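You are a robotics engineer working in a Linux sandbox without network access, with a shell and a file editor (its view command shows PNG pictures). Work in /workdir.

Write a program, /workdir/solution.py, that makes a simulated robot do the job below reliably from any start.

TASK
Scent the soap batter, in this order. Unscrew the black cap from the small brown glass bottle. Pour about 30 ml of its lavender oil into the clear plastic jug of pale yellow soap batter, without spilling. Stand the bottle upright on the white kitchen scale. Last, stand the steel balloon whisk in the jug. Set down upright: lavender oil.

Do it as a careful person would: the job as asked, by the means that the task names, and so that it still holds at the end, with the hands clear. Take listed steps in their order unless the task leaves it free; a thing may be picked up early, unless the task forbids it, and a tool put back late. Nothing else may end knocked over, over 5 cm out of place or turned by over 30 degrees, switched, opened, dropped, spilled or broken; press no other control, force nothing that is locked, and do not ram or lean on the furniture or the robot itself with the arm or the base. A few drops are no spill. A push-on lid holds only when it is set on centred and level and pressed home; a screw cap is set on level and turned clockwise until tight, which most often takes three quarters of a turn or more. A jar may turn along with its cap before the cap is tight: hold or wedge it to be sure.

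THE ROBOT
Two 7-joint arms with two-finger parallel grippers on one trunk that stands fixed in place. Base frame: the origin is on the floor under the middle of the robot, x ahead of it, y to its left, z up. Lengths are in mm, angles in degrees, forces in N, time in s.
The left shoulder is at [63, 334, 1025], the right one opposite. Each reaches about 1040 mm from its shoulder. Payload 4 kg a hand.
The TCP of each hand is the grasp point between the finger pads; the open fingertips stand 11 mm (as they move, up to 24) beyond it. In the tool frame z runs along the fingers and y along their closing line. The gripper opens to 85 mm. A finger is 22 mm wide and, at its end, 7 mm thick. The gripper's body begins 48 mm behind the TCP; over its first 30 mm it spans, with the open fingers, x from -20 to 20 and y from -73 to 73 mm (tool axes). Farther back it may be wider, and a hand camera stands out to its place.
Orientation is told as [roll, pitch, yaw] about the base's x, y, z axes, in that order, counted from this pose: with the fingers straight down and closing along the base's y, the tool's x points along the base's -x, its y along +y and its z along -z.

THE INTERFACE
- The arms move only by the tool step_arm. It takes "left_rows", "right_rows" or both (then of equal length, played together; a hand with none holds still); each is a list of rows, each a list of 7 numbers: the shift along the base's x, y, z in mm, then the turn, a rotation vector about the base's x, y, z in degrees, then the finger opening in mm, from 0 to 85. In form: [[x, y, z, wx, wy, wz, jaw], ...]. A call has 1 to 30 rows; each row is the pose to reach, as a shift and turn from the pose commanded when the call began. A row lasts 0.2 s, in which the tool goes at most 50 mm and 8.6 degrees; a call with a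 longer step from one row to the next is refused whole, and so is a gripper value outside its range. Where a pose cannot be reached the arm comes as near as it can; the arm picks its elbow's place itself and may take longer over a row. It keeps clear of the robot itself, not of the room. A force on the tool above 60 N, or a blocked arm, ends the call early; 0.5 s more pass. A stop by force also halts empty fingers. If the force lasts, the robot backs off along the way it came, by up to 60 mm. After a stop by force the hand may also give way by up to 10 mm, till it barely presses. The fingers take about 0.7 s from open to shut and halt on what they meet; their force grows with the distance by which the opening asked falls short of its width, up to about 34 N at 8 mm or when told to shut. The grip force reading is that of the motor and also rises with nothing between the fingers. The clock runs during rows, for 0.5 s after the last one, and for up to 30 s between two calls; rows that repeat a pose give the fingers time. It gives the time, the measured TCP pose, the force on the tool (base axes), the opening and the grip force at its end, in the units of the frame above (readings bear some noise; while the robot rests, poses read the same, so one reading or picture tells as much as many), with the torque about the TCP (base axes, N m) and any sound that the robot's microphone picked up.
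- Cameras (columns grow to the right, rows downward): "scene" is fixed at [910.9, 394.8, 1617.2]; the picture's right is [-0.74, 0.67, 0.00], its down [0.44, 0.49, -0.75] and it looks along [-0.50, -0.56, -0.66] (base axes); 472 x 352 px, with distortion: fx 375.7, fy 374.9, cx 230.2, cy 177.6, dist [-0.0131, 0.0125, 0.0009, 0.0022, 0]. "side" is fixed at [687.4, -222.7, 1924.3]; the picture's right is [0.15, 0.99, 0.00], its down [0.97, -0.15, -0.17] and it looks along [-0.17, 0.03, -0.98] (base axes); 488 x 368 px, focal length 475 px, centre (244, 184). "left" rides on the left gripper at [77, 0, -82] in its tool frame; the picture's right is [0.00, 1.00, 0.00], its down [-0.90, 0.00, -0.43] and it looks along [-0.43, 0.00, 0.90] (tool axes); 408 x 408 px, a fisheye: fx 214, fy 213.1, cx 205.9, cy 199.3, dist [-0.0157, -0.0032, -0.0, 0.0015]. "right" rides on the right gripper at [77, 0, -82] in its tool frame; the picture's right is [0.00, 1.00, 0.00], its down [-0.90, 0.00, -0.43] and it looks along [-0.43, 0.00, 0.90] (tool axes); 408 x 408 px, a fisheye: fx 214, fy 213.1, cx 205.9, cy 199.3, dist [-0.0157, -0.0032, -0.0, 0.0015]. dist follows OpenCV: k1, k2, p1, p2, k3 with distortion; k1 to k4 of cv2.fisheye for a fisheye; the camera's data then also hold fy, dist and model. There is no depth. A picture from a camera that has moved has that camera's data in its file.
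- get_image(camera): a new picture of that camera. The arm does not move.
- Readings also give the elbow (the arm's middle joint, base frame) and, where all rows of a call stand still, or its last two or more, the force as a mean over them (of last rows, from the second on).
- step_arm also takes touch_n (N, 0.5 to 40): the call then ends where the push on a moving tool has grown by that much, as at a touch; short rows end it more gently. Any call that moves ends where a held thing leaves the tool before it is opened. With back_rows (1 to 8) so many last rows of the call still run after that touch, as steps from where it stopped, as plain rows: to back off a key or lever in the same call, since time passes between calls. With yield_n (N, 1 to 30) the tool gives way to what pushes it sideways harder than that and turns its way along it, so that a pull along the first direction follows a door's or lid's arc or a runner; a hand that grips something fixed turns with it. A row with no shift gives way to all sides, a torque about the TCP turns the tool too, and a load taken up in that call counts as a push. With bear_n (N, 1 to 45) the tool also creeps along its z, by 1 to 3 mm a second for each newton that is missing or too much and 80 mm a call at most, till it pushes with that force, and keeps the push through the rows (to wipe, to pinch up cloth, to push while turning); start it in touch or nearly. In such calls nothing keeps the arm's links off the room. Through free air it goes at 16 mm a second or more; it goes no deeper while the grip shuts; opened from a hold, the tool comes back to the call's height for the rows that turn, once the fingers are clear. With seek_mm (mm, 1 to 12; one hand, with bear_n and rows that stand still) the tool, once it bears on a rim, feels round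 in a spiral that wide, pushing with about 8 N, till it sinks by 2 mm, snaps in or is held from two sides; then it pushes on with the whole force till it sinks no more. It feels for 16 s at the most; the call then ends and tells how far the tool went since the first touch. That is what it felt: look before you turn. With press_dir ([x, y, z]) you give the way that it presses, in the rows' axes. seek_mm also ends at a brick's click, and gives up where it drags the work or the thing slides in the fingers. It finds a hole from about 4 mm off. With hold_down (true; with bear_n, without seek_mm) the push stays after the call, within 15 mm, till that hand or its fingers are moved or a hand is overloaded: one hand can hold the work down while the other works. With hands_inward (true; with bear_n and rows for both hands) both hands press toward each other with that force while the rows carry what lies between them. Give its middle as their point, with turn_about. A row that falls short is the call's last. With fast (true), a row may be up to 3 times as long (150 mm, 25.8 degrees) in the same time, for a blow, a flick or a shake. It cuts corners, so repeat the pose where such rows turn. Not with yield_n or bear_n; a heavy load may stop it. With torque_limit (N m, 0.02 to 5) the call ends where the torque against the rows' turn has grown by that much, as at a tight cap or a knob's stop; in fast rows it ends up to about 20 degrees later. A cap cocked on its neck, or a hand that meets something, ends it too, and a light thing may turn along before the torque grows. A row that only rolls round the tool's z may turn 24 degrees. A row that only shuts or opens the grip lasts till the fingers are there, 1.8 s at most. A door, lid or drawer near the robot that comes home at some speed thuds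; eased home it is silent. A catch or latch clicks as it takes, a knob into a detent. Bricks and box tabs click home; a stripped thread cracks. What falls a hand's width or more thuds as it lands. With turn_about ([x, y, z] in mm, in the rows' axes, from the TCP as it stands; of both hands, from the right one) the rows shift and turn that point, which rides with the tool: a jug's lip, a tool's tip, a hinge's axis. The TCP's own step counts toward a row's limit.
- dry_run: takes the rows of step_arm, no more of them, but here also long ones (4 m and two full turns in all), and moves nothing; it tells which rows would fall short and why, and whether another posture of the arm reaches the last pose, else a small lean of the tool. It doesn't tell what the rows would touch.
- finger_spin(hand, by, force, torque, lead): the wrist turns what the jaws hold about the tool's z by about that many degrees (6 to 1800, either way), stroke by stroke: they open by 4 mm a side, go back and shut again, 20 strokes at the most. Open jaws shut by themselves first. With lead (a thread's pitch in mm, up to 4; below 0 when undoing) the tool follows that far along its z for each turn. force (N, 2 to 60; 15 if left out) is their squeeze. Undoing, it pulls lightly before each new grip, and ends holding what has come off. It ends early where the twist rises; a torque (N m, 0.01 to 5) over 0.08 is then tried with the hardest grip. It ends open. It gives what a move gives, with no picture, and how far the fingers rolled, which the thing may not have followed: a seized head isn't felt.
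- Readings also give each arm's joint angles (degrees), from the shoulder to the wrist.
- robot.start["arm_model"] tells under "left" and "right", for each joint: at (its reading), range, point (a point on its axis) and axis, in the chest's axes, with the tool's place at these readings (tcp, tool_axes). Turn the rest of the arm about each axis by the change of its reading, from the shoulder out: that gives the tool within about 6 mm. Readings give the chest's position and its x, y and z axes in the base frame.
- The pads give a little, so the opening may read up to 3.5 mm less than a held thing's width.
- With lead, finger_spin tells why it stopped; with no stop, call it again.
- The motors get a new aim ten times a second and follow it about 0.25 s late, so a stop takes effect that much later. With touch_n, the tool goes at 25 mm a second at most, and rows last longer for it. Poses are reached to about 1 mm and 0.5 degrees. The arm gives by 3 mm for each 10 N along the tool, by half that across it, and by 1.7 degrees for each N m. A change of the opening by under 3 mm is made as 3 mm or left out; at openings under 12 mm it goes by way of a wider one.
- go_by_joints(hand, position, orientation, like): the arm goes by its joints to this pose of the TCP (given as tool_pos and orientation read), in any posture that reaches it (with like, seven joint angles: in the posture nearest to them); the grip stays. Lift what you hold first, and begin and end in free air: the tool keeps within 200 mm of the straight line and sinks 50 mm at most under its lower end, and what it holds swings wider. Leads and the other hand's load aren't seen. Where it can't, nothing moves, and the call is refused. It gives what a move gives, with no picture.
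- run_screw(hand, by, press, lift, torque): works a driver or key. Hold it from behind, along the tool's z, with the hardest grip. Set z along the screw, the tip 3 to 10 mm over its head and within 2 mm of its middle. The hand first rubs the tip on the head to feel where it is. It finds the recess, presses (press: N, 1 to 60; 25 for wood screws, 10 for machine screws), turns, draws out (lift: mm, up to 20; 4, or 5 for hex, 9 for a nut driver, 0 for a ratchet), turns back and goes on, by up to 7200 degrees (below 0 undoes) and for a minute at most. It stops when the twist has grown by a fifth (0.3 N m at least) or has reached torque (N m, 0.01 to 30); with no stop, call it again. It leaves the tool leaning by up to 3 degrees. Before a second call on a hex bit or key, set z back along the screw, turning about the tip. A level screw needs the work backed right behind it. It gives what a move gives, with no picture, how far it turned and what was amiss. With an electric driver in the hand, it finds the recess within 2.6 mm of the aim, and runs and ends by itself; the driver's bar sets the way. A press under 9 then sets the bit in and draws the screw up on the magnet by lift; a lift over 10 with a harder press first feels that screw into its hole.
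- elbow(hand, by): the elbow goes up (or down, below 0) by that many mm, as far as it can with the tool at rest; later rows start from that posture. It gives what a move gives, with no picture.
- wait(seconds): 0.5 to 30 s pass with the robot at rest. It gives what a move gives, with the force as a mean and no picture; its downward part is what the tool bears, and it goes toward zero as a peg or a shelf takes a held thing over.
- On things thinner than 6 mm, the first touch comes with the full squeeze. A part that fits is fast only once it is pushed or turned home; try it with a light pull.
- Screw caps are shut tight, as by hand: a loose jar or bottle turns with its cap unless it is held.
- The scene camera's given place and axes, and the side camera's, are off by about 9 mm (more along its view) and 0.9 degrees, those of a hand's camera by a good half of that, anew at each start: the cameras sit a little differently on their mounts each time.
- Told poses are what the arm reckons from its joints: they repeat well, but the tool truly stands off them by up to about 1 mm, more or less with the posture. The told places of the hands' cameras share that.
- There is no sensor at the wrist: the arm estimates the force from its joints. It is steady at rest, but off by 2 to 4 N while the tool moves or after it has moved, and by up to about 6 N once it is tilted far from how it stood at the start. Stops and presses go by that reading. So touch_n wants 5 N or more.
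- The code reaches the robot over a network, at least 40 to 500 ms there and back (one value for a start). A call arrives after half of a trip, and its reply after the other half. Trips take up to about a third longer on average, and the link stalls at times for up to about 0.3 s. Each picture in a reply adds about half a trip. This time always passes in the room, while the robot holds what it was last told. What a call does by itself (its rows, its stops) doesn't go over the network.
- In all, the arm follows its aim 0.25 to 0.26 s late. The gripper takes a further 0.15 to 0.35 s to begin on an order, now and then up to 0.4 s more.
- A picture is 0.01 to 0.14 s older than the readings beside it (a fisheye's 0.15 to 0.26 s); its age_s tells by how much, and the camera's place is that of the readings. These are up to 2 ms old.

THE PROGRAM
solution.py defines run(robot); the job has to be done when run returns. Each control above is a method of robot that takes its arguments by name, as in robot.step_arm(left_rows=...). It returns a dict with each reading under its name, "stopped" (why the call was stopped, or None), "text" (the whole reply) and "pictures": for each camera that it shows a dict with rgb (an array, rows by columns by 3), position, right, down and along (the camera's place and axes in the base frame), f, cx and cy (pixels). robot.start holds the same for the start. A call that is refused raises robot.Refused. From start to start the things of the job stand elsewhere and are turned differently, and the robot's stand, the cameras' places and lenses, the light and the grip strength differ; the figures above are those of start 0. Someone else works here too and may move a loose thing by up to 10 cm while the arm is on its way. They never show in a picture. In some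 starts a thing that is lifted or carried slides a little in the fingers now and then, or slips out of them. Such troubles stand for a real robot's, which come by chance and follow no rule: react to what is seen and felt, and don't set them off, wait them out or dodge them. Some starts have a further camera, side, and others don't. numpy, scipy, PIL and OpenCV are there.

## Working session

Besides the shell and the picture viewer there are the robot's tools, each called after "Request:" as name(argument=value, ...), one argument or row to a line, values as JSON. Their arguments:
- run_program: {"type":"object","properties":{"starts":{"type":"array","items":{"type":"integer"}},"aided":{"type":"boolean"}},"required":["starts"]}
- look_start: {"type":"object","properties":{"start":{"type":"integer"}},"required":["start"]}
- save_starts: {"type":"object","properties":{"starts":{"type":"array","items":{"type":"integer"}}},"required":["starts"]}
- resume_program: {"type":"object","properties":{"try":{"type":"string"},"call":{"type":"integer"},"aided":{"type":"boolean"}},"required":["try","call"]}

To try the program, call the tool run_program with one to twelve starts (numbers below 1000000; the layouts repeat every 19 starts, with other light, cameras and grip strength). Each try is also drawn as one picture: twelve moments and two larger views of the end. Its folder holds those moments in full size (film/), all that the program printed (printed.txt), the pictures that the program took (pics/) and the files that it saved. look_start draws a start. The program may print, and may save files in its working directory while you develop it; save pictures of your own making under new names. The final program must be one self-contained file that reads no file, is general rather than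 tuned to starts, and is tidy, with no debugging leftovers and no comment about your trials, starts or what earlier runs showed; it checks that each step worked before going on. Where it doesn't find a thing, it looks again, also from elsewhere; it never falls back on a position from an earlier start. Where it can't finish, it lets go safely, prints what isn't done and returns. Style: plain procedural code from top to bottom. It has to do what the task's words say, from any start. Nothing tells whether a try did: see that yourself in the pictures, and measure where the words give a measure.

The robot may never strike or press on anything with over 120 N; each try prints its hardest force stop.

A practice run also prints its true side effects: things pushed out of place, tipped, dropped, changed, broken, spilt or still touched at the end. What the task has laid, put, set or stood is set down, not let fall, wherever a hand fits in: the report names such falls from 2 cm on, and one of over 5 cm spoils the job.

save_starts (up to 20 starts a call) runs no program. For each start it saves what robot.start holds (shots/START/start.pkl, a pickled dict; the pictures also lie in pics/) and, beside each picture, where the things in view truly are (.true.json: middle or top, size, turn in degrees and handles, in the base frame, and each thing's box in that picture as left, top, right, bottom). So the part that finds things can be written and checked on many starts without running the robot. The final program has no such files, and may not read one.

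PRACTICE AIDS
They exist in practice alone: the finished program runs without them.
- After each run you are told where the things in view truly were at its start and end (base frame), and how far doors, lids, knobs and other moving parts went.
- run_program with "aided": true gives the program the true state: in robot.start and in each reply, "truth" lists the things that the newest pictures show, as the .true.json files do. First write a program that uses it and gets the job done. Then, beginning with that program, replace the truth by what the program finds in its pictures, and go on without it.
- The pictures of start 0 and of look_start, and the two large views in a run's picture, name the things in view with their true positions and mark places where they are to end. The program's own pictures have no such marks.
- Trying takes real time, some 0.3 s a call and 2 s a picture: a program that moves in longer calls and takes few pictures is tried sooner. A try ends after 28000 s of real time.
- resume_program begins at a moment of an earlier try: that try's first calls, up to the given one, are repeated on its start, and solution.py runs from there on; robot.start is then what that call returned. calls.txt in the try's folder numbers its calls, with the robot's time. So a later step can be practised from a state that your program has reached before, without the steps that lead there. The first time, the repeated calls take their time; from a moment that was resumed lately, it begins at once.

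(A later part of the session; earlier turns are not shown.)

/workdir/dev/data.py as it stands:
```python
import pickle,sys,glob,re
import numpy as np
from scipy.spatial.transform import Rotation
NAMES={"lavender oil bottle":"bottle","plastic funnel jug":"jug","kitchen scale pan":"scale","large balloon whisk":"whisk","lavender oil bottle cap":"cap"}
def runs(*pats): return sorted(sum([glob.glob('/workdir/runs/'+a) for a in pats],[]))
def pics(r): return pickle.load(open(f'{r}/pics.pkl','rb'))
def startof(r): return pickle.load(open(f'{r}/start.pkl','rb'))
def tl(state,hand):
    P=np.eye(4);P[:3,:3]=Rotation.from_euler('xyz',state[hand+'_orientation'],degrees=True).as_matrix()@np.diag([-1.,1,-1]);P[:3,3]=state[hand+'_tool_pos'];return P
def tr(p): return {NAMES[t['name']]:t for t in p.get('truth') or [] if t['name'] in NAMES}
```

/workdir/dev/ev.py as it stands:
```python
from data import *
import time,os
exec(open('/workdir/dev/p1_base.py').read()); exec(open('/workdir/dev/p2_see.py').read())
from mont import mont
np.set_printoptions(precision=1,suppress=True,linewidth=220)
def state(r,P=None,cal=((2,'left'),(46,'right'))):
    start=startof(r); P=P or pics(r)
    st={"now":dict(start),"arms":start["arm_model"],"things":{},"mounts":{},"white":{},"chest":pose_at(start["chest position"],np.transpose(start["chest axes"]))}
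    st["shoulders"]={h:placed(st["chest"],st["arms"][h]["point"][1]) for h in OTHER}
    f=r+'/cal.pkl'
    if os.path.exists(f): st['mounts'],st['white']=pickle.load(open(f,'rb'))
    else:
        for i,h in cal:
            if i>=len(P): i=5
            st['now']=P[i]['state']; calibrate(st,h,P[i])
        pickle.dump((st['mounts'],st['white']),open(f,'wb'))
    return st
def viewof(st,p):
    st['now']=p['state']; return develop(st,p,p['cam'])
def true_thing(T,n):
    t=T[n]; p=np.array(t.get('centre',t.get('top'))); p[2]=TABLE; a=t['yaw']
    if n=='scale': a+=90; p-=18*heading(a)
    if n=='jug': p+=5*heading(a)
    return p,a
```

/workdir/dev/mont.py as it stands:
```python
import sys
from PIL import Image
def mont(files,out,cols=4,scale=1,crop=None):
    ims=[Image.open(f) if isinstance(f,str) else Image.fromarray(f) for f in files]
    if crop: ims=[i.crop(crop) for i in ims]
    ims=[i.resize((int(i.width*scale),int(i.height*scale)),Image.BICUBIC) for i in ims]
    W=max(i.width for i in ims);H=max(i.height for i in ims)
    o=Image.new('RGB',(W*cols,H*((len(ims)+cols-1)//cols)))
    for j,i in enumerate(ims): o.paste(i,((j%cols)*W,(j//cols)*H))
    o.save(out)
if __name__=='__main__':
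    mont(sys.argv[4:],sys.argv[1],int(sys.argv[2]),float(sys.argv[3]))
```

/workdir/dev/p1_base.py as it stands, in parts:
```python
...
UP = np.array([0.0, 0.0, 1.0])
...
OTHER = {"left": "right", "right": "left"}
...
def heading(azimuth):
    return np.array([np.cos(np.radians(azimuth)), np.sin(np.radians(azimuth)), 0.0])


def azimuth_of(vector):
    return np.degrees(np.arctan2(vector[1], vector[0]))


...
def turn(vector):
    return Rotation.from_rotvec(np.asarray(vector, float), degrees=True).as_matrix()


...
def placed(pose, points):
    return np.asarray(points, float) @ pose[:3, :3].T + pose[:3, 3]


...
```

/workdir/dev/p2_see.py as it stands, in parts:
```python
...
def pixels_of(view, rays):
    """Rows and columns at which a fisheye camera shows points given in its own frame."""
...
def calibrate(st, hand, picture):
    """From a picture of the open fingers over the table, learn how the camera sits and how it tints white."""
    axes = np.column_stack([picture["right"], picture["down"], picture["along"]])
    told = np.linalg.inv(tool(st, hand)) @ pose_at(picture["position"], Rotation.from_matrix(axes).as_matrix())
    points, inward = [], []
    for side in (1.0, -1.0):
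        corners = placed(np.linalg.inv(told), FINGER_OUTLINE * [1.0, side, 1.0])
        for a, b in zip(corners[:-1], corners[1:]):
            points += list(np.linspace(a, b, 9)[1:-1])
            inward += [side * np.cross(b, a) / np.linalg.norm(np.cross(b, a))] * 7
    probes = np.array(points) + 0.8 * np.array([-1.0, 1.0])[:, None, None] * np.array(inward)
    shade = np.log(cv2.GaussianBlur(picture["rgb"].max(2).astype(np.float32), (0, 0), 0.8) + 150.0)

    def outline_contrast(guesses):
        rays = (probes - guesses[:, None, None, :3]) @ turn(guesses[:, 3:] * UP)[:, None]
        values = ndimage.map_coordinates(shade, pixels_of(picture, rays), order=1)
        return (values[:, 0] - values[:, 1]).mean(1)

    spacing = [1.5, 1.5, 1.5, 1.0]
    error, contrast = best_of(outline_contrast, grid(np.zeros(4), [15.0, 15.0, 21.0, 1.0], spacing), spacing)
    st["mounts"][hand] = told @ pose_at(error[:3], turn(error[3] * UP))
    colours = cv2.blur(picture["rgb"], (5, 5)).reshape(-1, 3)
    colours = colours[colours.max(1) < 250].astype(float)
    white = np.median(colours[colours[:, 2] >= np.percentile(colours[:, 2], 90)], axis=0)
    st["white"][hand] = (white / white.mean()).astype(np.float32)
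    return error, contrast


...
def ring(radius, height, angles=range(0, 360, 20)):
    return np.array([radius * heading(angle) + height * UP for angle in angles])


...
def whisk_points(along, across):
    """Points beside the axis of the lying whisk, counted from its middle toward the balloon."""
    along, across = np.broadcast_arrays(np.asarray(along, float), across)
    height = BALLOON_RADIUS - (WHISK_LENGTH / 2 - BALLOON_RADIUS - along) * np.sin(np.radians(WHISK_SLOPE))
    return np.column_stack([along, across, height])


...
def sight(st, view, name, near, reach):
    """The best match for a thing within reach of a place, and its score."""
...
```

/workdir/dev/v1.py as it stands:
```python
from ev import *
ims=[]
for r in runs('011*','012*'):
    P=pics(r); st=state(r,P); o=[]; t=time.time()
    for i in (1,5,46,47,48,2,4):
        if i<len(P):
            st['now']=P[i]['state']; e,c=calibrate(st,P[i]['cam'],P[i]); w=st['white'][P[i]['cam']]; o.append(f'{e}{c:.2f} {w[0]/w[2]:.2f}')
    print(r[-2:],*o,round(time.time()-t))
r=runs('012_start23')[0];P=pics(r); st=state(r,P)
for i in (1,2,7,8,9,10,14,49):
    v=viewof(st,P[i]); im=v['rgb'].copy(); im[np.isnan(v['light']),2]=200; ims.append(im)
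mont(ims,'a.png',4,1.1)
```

View /workdir/dev/a.png

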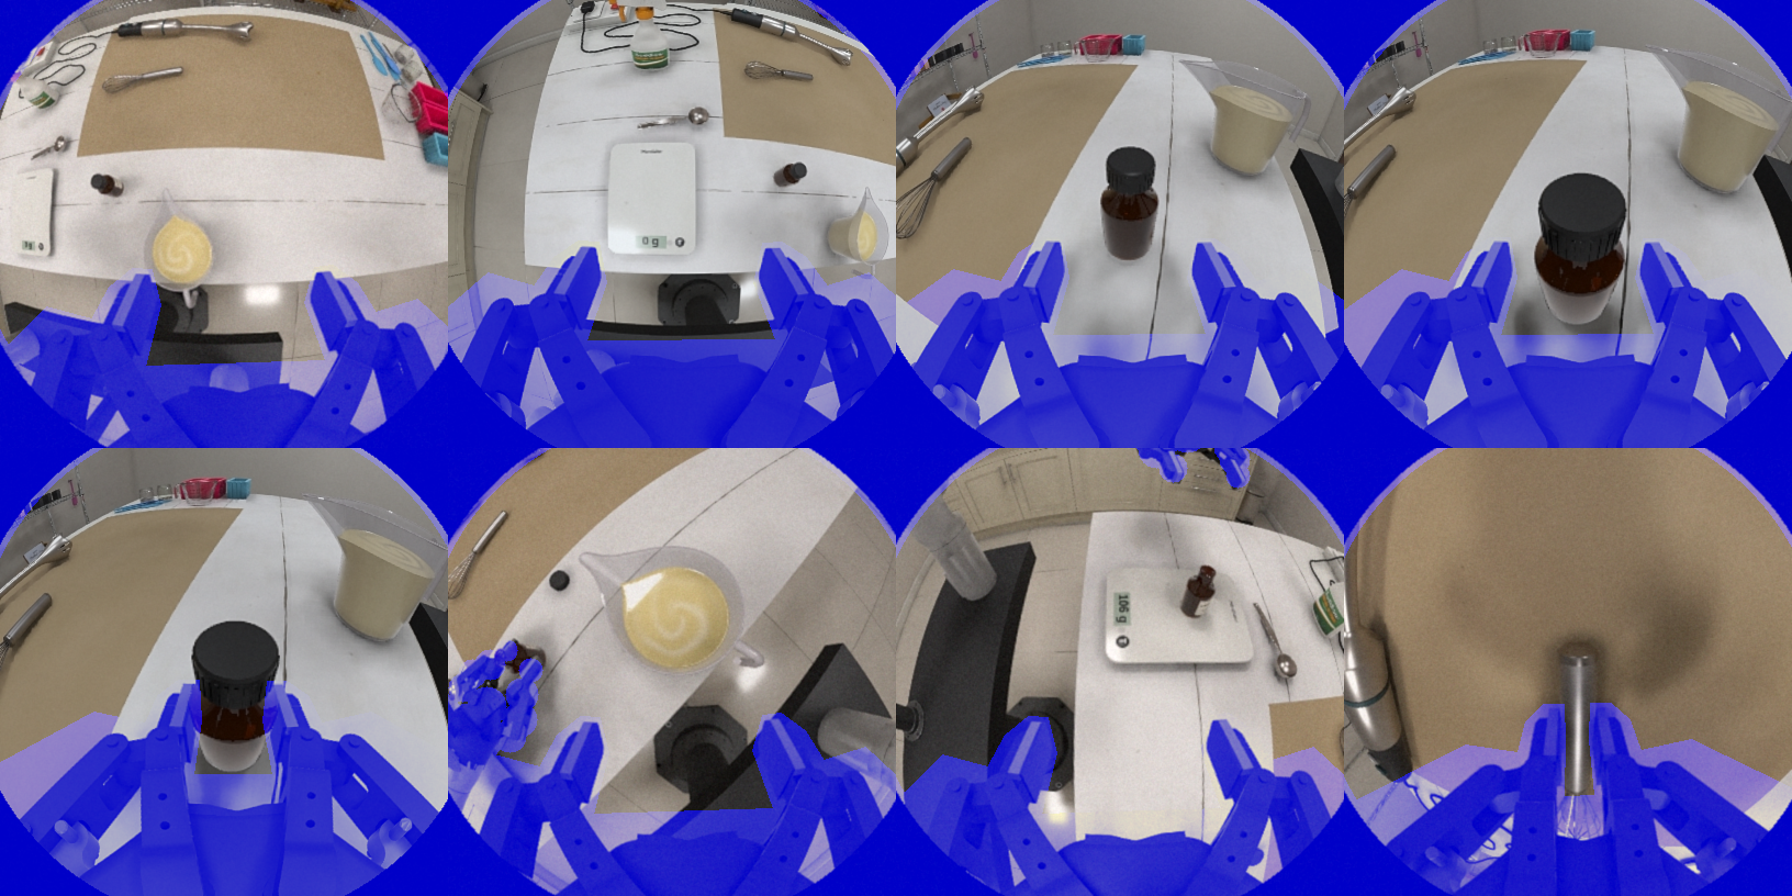

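```bash
cd /workdir/dev && python - <<'E'
s=open('p2_see.py').read()
old=s[s.index('    colours = cv2.blur(picture'):s.index('    return error, contrast')]
s=s.replace(old,'')
s=s.replace('''    axes = np.column_stack([picture["right"]''',old+'''    rgb = cv2.GaussianBlur(picture["rgb"] / white, (0, 0), 0.8)
    shade = np.minimum(rgb.max(2) + 1.5 * (rgb[..., 0] - rgb[..., 2]), 1.0)

    axes = np.column_stack([picture["right"]''')
s=s.replace('''    shade = np.log(cv2.GaussianBlur(picture["rgb"].max(2).astype(np.float32), (0, 0), 0.8) + 150.0)
''','')
open('p2_see.py','w').write(s)
E
rm ../runs/*/cal.pkl; python v1.py
cat > v2.py <<'E'
from ev import *
name=sys.argv[1]; idx=eval(sys.argv[2])
for r in runs('011*','012*'):
    P=pics(r); st=state(r,P); o=[]; t=time.time()
    for i,reach in idx:
        if i>=len(P) or P[i]['cam'] not in OTHER: continue
        T=tr(P[i])
        if name not in T: o.append('-'*20); continue
        st['things']={'cap':0} if i>9 else {}
        v=viewof(st,P[i]); p,a=true_thing(T,name)
        near=p if reach<300 else np.array([600,-100,800.])
        th,m=sight(st,v,name,near,reach); d=th['place']-p
        f=heading(azimuth_of(p-v['pose'][:3,3]) if name in('bottle','jug') else a)
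        o.append(f"{i}:{m:.2f}({d@f:5.1f},{d@np.cross(UP,f):5.1f}"+(f",{(th['azimuth']-a+180)%360-180:4.0f})" if name!='bottle' else ')'))
    print(r[-2:],*o,round(time.time()-t,1))
E
python v2.py bottle "[(1,500),(2,500),(4,150),(5,150),(6,130),(7,25),(8,25),(9,5)]"; python v2.py jug "[(1,500),(2,500),(5,150),(10,150),(15,40),(41,40)]";  python v2.py scale "[(1,500),(2,500),(4,150),(6,150),(14,150)]"; python v2.py whisk "[(1,500),(2,500),(5,150),(46,150),(47,40),(48,25)]"
```

```text
t1 [ 1.2 -4.6 -3.5  0.8]0.26 1.05 [ 2.3 -2.2  2.1  0.4]0.34 1.06 [ 2.9 -2.4  2.1  0.1]0.38 1.05 [ 1.4 -2.5  2.7  0.2]0.40 1.05 [ 1.8 -2.2  1.7  0.3]0.39 1.06 [-0.7 -0.5 -3.8  0.1]0.36 1.08 [-0.1 -0.9 -3.6  0.1]0.27 1.07 3
t5 [ 6.6 -1.3 -7.9  0.5]0.33 1.04 [ 7.3 -2.  -8.   0.6]0.33 1.04 [ 7.2 -1.2 -7.9  0.4]0.37 1.04 [ 6.8 -0.9 -7.9  0.4]0.42 1.04 [ 6.2 -1.  -9.   0.4]0.39 1.14 [-0.1  1.8 -3.  -0.1]0.36 1.04 [-0.5  2.1 -3.7 -0.1]0.30 1.04 3
21 [6.6 3.6 4.5 1.1]0.25 1.11 [5.9 1.9 4.9 0.4]0.37 1.12 [5.8 2.5 4.2 0.1]0.35 1.12 [6.2 2.4 4.8 0.4]0.45 1.12 [6.4 2.5 5.  0.7]0.42 1.12 [-1.4  1.2  2.7 -0.4]0.29 1.06 [-1.5  1.5  3.2 -0.1]0.25 1.06 2
23 [-6.1 -8.7 -3.8  0.9]0.25 1.05 [-3.7 -7.9  1.8  0.6]0.34 1.05 [-4.1 -8.   1.8  0.8]0.35 1.05 [-3.  -6.8  2.4  0.8]0.39 1.06 [-2.7 -6.5  3.   0.9]0.37 1.10 [-2.9  6.4  0.8 -0.4]0.41 0.99 [-3.3  6.6  1.1 -0.5]0.33 0.99 3
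25 [-4.1 -0.8  4.4  0.1]0.29 1.03 [-3.3 -0.4  5.  -0.1]0.34 1.03 [-3.5 -0.2  5.   0.1]0.36 1.03 [-4.   0.   5.7  0.2]0.42 1.04 [-4.1  0.   5.8 -0.1]0.37 1.37 [ -2.4   4.4 -11.6  -0.1]0.38 1.05 [ -2.7   4.2 -11.5  -0.2]0.28 1.04 3
26 [-1.1 -0.9 -1.4  0.2]0.33 0.83 [ 0.  -0.2 -1.4 -0.4]0.31 0.83 [-1.  -0.7 -0.4  0. ]0.43 0.85 [-0.9 -2.1 -0.6 -0.2]0.38 0.83 [-0.8 -1.6 -1.2 -0.3]0.37 0.97 [10.9 -3.3 -7.4  0.1]0.34 0.96 [10.7 -2.4 -7.1  0.1]0.32 0.96 3
27 [-0.1  1.2 -2.3  0.4]0.32 1.02 [-0.3  0.8 -1.6  0.1]0.36 1.02 [-0.9 -4.2  0.1  0. ]0.35 0.99 [-1.  -3.7 -0.1  0.1]0.26 0.99 2
28 [-8.4 -3.4  0.2 -0.9]0.23 1.08 [-6.  -2.6  7.3 -0.2]0.41 1.08 [-5.6 -1.8  6.2 -0.4]0.40 1.09 [-4.9 -4.   6.1 -0.2]0.41 1.09 [-5.2 -4.4  5.7 -0.1]0.39 1.22 [ 1.9  1.1 -3.7  0.1]0.27 1.12 [ 2.4  1.1 -3.4  0.2]0.24 1.11 3
29 [-3.9  0.6  5.2  0.6]0.34 1.03 [-4.3 -0.4  6.   0.2]0.39 1.03 [-4.2  0.5  5.9  0.2]0.39 1.02 [-4.4 -0.8  5.6  0. ]0.39 1.02 [-3.9 -0.9  4.9  0.1]0.42 1.03 [ 2.1 -3.8 -2.   0.1]0.38 0.94 [ 2.2 -3.  -2.2  0.1]0.28 0.94 3
30 [-0.6  0.7  3.4  0. ]0.31 1.00 [-0.6 -0.5  3.6 -0.7]0.29 1.00 [-1.5  1.4  4.  -0.2]0.40 1.00 [-0.4 -0.8  4.  -0.3]0.40 1.00 [-0.6 -0.6  4.4 -0.3]0.40 1.00 [ 0.8  2.   5.  -0.2]0.37 0.99 [ 1.2  2.2  5.  -0.3]0.29 0.99 3
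31 [-0.1 -1.8 -1.8 -0.1]0.32 0.88 [-0.8 -2.8 -1.6 -0.2]0.31 0.87 [-1.  -0.8 -2.2 -0.4]0.42 0.89 [-2.2 -1.5 -1.6 -0.5]0.38 0.87 [-1.8 -1.3 -2.  -0.4]0.39 0.87 [  5.2   1.8 -10.8   0.8]0.35 0.90 [  5.6   1.2 -11.4   0.7]0.28 0.90 3
32 [ 0.2 -6.1 -0.5  0.6]0.23 1.05 [ 1.  -4.3  5.   0.1]0.35 1.06 [ 1.5 -4.4  3.9  0.2]0.38 1.06 [ 0.6 -7.6  0.2 -0.2]0.29 1.04 [ 1.3 -7.4  0.8  0. ]0.23 1.04 2
33 [ 2.2 -1.5  3.1  0.1]0.38 0.98 [ 2.1 -0.8  3.1  0.1]0.35 0.98 [ 2.2 -1.   3.2 -0.1]0.40 0.99 [ 1.3 -1.9  2.9 -0.2]0.41 0.98 [ 2.2 -2.2  3.1 -0.1]0.43 1.04 [-0.4 -1.4  7.2 -0.4]0.40 0.94 [-0.6 -2.2  6.8 -0.2]0.31 0.94 3
34 [ 4.2 -4.  -3.4  0.1]0.30 0.97 [ 5.  -3.  -2.4  0.2]0.34 0.97 [ 4.9 -3.  -2.2 -0.1]0.38 0.97 [ 4.6 -2.7 -1.8 -0.1]0.36 0.97 [ 4.7 -2.9 -2.6  0.1]0.40 0.97 [ 5.2  3.3  3.2 -0.2]0.39 0.95 [ 5.1  2.4  2.9 -0.1]0.35 0.95 2
t1 1:0.77(  0.3, -0.9) 2:0.91( -2.4,  4.0) 4:0.91( -3.8,  2.0) 5:0.27(-13.0,  0.6) 6:0.93(  1.9,  0.9) 7:0.76(  0.6, -0.1) 8:0.78(  1.1, -0.4) 9:0.56(  1.1, -0.4) 0.8
t5 1:0.74( -2.2, -3.3) 2:0.54( -4.7,  2.1) 4:0.80( -5.5,  0.5) 5:0.67( -4.6, -1.1) 6:0.87(  1.1, -0.1) 7:0.18( -8.4, -0.9) 8:0.33(  2.0, -0.7) 9:0.10(  5.3, -0.6) 0.8
21 1:0.59( -4.1, -2.0) 2:0.89( -2.6,  2.5) 4:0.86( -3.6,  0.9) 5:0.81(  1.3,  2.0) 6:0.91( -0.9,  2.1) 7:0.66( -3.3,  2.3) 8:0.73( -0.8,  0.7) 9:0.56( -1.0,  1.0) 0.8
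23 1:0.92( -5.0,  0.5) 2:0.92(  2.9,  3.4) 4:0.44(-25.8,  1.3) 5:0.87( -8.6, -1.2) 6:0.93(  2.5, -1.6) 7:0.81(  0.9, -1.2) 8:0.71(  0.2, -1.6) 9:0.58(  0.4, -0.7) 0.8
25 1:0.92(  0.3, -2.3) 2:0.91( -2.4,  3.7) 4:0.00(-38.0,172.8) 5:0.87( -3.9, -1.0) 6:0.90(  1.3,  0.3) 7:0.80( -0.7, -0.4) 8:0.78(  0.3,  0.1) 9:0.57( -0.2,  0.1) 0.8
26 1:0.86( -6.9,  0.3) 2:0.85( -1.3,  1.5) 4:0.80( -2.0,  1.0) 5:-0.00(-116.6,-129.4) 6:0.90(  0.2,  0.5) 7:0.75( -0.1,  0.3) 8:0.80(  1.1,  0.1) 9:0.54(  1.8,  0.3) 0.8
27 1:0.81( -6.9, -3.4) 2:0.51( -2.0,  2.2) 4:0.52(-10.2,  1.1) 5:0.17(-15.7, -1.3) 6:0.74(  1.5,  0.3) 7:0.64( -0.4,  0.2) 8:0.60(  1.1, -0.1) 9:0.46(  0.6,  0.1) 0.8
28 1:0.81( -4.4, -3.8) 2:0.70(  0.1,  6.0) 4:0.67( -8.6,  3.3) 5:0.79(  1.2,  3.1) 6:0.86(  2.2,  0.6) 7:0.71( -0.7,  0.0) 8:0.65( -1.3,  0.0) 9:0.53( -1.4, -0.2) 0.8
29 1:0.91( -2.5, -1.4) 2:0.87( -3.4,  2.1) 4:0.11(-147.4,-99.1) 5:0.87( -3.3,  0.0) 6:0.91(  1.2,  0.2) 7:0.78( -0.4,  0.1) 8:0.74(  0.8, -0.0) 9:0.53(  0.6, -0.2) 0.8
30 1:0.92( -5.2,  1.6) 2:0.89( -5.1,  1.2) 4:0.80( -5.5,  1.1) 5:0.01(-84.5,-123.7) 6:0.89( -0.2,  0.9) 7:0.73( -1.7,  0.3) 8:0.69( -0.5, -0.1) 9:0.55( -0.6, -0.3) 0.8
31 1:0.93( -2.6, -1.5) 2:0.80( -8.7,  4.1) 4:0.01(-116.4,160.7) 5:0.03(-30.0,  3.6) 6:0.85(  2.2,  0.5) 7:0.75( -0.0, -0.1) 8:0.70(  0.2, -1.1) 9:0.56( -0.1, -0.8) 0.8
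32 1:0.89(  2.8, -3.0) 2:0.92( -1.3,  4.0) 4:0.16(-124.9,-97.2) 5:0.87( -0.0,  1.0) 6:0.93(  1.3,  0.5) 7:0.80(  0.3,  0.4) 8:0.85(  0.9, -0.1) 9:0.58(  0.0,  0.1) 0.8
33 1:0.91( -4.2, -0.8) 2:0.91( -3.8,  3.1) 4:0.88( -6.4,  1.5) 5:0.91( -4.6, -0.1) 6:0.93(  1.5,  1.2) 7:0.78(  0.9,  0.5) 8:0.79(  1.2, -0.3) 9:0.57(  0.6, -0.7) 0.8
34 1:0.81(  0.4, -0.8) 2:0.89( -0.4,  6.5) 4:0.00(-140.5,-92.4) 5:0.81( -1.3,  0.1) 6:0.93(  1.9, -0.8) 7:0.78( -0.5, -0.1) 8:0.66( -0.4,  0.1) 9:0.55(  0.2, -0.2) 0.8
t1 1:0.61(  3.2, -5.4, 170) 2:0.37( -5.7,  4.9,  82) 5:0.69(  3.1, -0.7,   0) 10:0.68(  3.4,  0.5,  -0) 15:0.81(  0.9,  3.7,   1) 41:0.61(  3.7,  0.3,  -8) 0.6
t5 1:0.68(  2.3, -2.4,  -1) 2:0.39(  5.3,  1.2,   1) 5:0.78(  2.1,  0.8,  -0) 10:0.76(  2.7,  1.2,  -0) 15:0.61(  0.9, -2.5,  -0) 41:0.58(  3.2, -2.5,  -1) 0.6
21 1:0.46(  5.1,  0.2,   1) 2:0.44(  1.1,  5.1,   1) 5:0.71(  5.2,  2.7,  -1) 10:0.33(  6.9,  2.4,-151) 15:0.66(  0.6,  4.1,   1) 41:0.51(  2.0,  1.9,   2) 0.5
23 1:0.61(  0.7,  0.0,  -2) 2:0.31(  4.3,  6.3,-167) 5:0.69(  1.6, -1.0,  -1) 10:0.47(  1.8,  4.8, 172) 15:0.73(  3.1, -0.7, 134) 41:0.65(  4.3, -1.7,   3) 0.5
25 1:0.66(  1.9,  1.9,  -2) 2:0.29(  1.8,  3.6,   4) 5:0.64(  1.0, -0.2,  -0) 10:0.67(  2.2,  2.7,   1) 15:0.79(  1.5, -0.4,  -1) 41:0.69(  4.4, -1.8, -20) 0.5
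26 1:0.66(  0.9, -0.4,  -0) 2:0.10(-25.2, -5.1, -44) 5:0.76(  0.6, -0.6,  -0) 10:0.74(  0.7, -0.2,  -0) 15:0.77(  2.7,  2.8, -15) 41:0.58(  6.1,  3.3,  15) 0.6
27 1:0.70(  1.2,  3.1,   0) 2:0.07(-16.0, -4.6, -73) 5:0.69(  2.8, -1.2,   0) 10:0.71(  2.0,  1.6,   1) 0.4
28 1:0.43( -2.2, -3.5,   1) 2:0.65( -1.7,  6.3,  -0) 5:0.59(  7.1, -0.5,  -3) 10:0.51(  5.3,  1.2, 137) 15:0.77(  2.0, -0.3,  -0) 41:0.49(  6.9,  0.8, -66) 0.5
29 1:0.51(  1.3,  0.5,  -1) 2:0.40(  1.0,  1.3,  -2) 5:0.73(  1.5, -0.0,  -0) 10:0.53(  3.0,  1.8,  -2) 15:0.65(  1.3, -3.8,  -0) 41:0.70(  6.0, -2.1,  -6) 0.5
30 1:0.64( -0.4, -1.1,   0) 2:0.05(-599.8,476.7,  90) 5:0.69( -0.6,  0.6,  -1) 10:0.58( -0.8,  1.4,   0) 15:0.81(  2.1,  1.9,   1) 41:0.56(  4.7,  2.3, 121) 0.5
31 1:0.36(  4.0,  1.5,  -2) 2:0.13( -6.8,  2.9,-116) 5:0.56(  2.3,  2.0,  -1) 10:0.55(  1.9,  1.7,  -1) 15:0.68(  3.9,  2.2,  -4) 41:0.58(  7.2,  2.0,  -2) 0.5
32 1:0.60(  6.0, -1.7,  -0) 2:0.52(  1.1,  4.8,  -4) 5:0.66(  6.0,  0.2, 163) 10:0.52(  4.8,  2.4,   4) 15:0.82(  0.3,  1.8,   2) 41:0.61(  2.5,  1.6,  59) 0.5
33 1:0.58(  0.3,  0.3,   1) 2:0.37( -1.5,  1.4,   0) 5:0.75(  1.5, -0.1,  -0) 10:0.44(  3.1,  1.6,  -2) 15:0.69(  4.8,  3.7, 180) 41:0.53(  3.4,  2.8,   1) 0.5
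34 1:0.68(  2.3,  1.1,   0) 2:0.34( 10.0,  6.5,  -1) 5:0.76(  1.8,  1.7,  -1) 10:0.77(  1.8,  0.7,  -0) 15:0.67(  7.7, -0.5,  -3) 41:0.63( 10.4,  0.5,   2) 0.5
t1 1:0.79(  1.3,  3.0,   1) 2:0.91(  3.0,  4.2,   1) 4:0.87(  1.0,  3.5,   2) 6:0.16(226.2,-41.6,  10) 14:0.94( -3.0,  2.6,   1) 0.6
t5 1:0.78(  3.0,  3.4,   1) 2:0.79(  2.3,  1.0,   2) 4:0.78(  1.0,  3.0,   2) 6:0.09(-95.0,-219.8, -88) 14:0.81( -0.5,  1.0,  -0) 0.6
21 1:0.79(  2.0,  4.9,   0) 2:0.89(  0.0,  3.1,   1) 4:0.82( -1.2,  3.6,   2) 6:0.14(-110.6,-239.1,-100) 14:0.93( -3.0,  2.8,   0) 0.6
t1 1:0.43( -4.4, -1.3,  -2) 2:0.47( -5.4,  1.9,  -0) 5:0.41(  2.6,-19.4,  -4) 46:0.58( -5.6,  0.5,  -1) 47:0.67( -2.4, -2.1,   0) 48:0.50( -1.4,  0.4,   2) 3.3
t5 1:0.49(375.3, 35.6,  46) 2:0.63( -6.8, -2.8,  -0) 5:0.48(  2.0, 11.1,   1) 46:0.54( -2.1,  0.1,   0) 47:0.62( -5.9,  0.8,   1) 48:0.52( -4.0,  0.7,   0) 3.3
21 1:0.61( -7.0, -5.2,   1) 2:0.55( -3.5, -4.3,   1) 5:0.63( -0.7, -3.3,   0) 46:0.53( -0.4, -0.7,   1) 47:0.64( -3.4, -1.2,   1) 48:0.44( -4.6, -1.9,  -2) 3.4
23 1:0.50(253.6,284.8,  86) 2:0.48(-10.6, -6.7,   0) 5:0.45( -2.5, 20.1,   3) 46:0.58( -4.5,  0.3,   0) 47:0.62( -0.9, -0.1,  -0) 48:0.62( -3.4, -0.9,  -0) 3.5
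25 1:0.59(326.5,260.4,-102) 2:0.46( -4.2, -1.9,   2) 5:0.36( -0.8, 17.8,   4) 46:0.57( -3.1, -0.8,   0) 47:0.64( -3.5,  0.4,   0) 48:0.56( -0.4, -1.4,  -1) 3.3
26 1:0.49(-366.1,-415.3,  92) 2:0.25(-144.5,158.6, -10) 5:0.11( 46.0,  0.7,  14) 46:0.68( -0.6, -1.2,   0) 47:0.69( -2.0, -0.5,  -0) 48:0.48( -2.5, -0.7,  -0) 3.5
27 1:0.68( -5.6,  1.3,   1) 2:0.33( -7.1, -9.2,  -9) 5:0.66( -8.3, -3.7,  -1) 1.7
28 1:0.36( -0.6,  7.0,   2) 2:0.41( -0.6, -4.6,   3) 5:0.08(122.6, 93.4,  70) 46:0.60( -2.6, -2.2,   0) 47:0.64( -3.3,  2.3,   1) 48:0.52( -0.7, -0.1,  -0) 3.2
29 1:0.62(-213.1,-288.5,  79) 2:0.45( -3.0,  0.6,  -0) 5:0.53(  0.6,-15.1,  -3) 46:0.70( -2.7, -0.5,  -1) 47:0.64(  0.9, -1.3,  -0) 48:0.54( -0.3,  1.2,   1) 3.2
30 1:0.48(173.7,260.2, 102) 2:0.45(  2.5,  4.4,   0) 5:0.22(-66.7,  8.4, 171) 46:0.61( -4.1,  2.1,   0) 47:0.70( -0.4,  1.2,   0) 48:0.53( -1.5,  2.2,   1) 3.2
31 1:0.61(-355.5,102.5,  16) 2:0.50(  2.7,  3.4,   0) 5:0.16(-21.1,-19.3,-180) 46:0.49(  1.8, -2.5,   0) 47:0.73( -0.6,  1.1,   0) 48:0.54( -1.4, -0.4,  -0) 3.1
32 1:0.67(221.5,-298.5, 162) 2:0.57( -7.7, -0.9,   0) 5:0.66( -1.4, -3.1,   0) 46:0.58( -0.9, -0.6,   1) 2.2
33 1:0.58(248.9,292.5, -96) 2:0.59(  2.1, -0.7,   0) 5:0.42( -0.4, 13.1,   2) 46:0.64( -2.2, -0.4,   0) 47:0.70( -1.5,  1.7,   0) 48:0.53(  0.1,  2.2,   0) 3.2
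34 1:0.57( -5.8, -2.5,  -2) 2:0.46( -0.8,  2.0,  -0) 5:0.59( -5.2, -6.8,  -3) 46:0.71( -5.2, -1.0,  -0) 47:0.68( -5.2, -1.6,   0) 48:0.51( -3.4, -1.9,  -1) 3.3Traceback (most recent call last):
  File "/workdir/dev/v2.py", line 12, in <module>
    th,m=sight(st,v,name,near,reach); d=th['place']-p
         ~~~~~^^^^^^^^^^^^^^^^^^^^^^
  File "<string>", line 217, in sight
  File "<string>", line 37, in best_of
ValueError: attempt to get argmax of an empty sequence
```

```bash
cd /workdir/dev && cat >> ev.py <<'E'
def mark(v,pts,im=None,col=(255,0,0)):
    im=v['rgb'].copy() if im is None else im
    for r,c in pixels_of(v,placed(np.linalg.inv(v['pose']),pts)).T: cv2.circle(im,(int(round(c)),int(round(r))),1,col,-1)
    return im
E
cat > v1.py <<'E'
from ev import *
ims=[]
for s in (5,23,25,26,29,30,31,32):
    r=runs(f'01[12]_start{s}')[0];P=pics(r); st=state(r,P); v=viewof(st,P[1])
    th,m=sight(st,v,'whisk',[600,-100],500)
    ims.append(mark(v,whisk_points(np.arange(-103,104,20),0)@turn(th['azimuth']*UP).T+th['place']))
for s,i in ((5,7),(5,8),(27,7),(21,10),(28,5),(32,5),(28,10),(33,10)):
    r=runs(f'01[12]_start{s}')[0];P=pics(r); st=state(r,P); v=viewof(st,P[i]); p,a=true_thing(tr(P[i]),'jug')
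    ims.append(mark(v,ring(49,86)+p))
mont(ims,'a.png',4,1.1)
E
python v1.py
```

```text
(no output)
```

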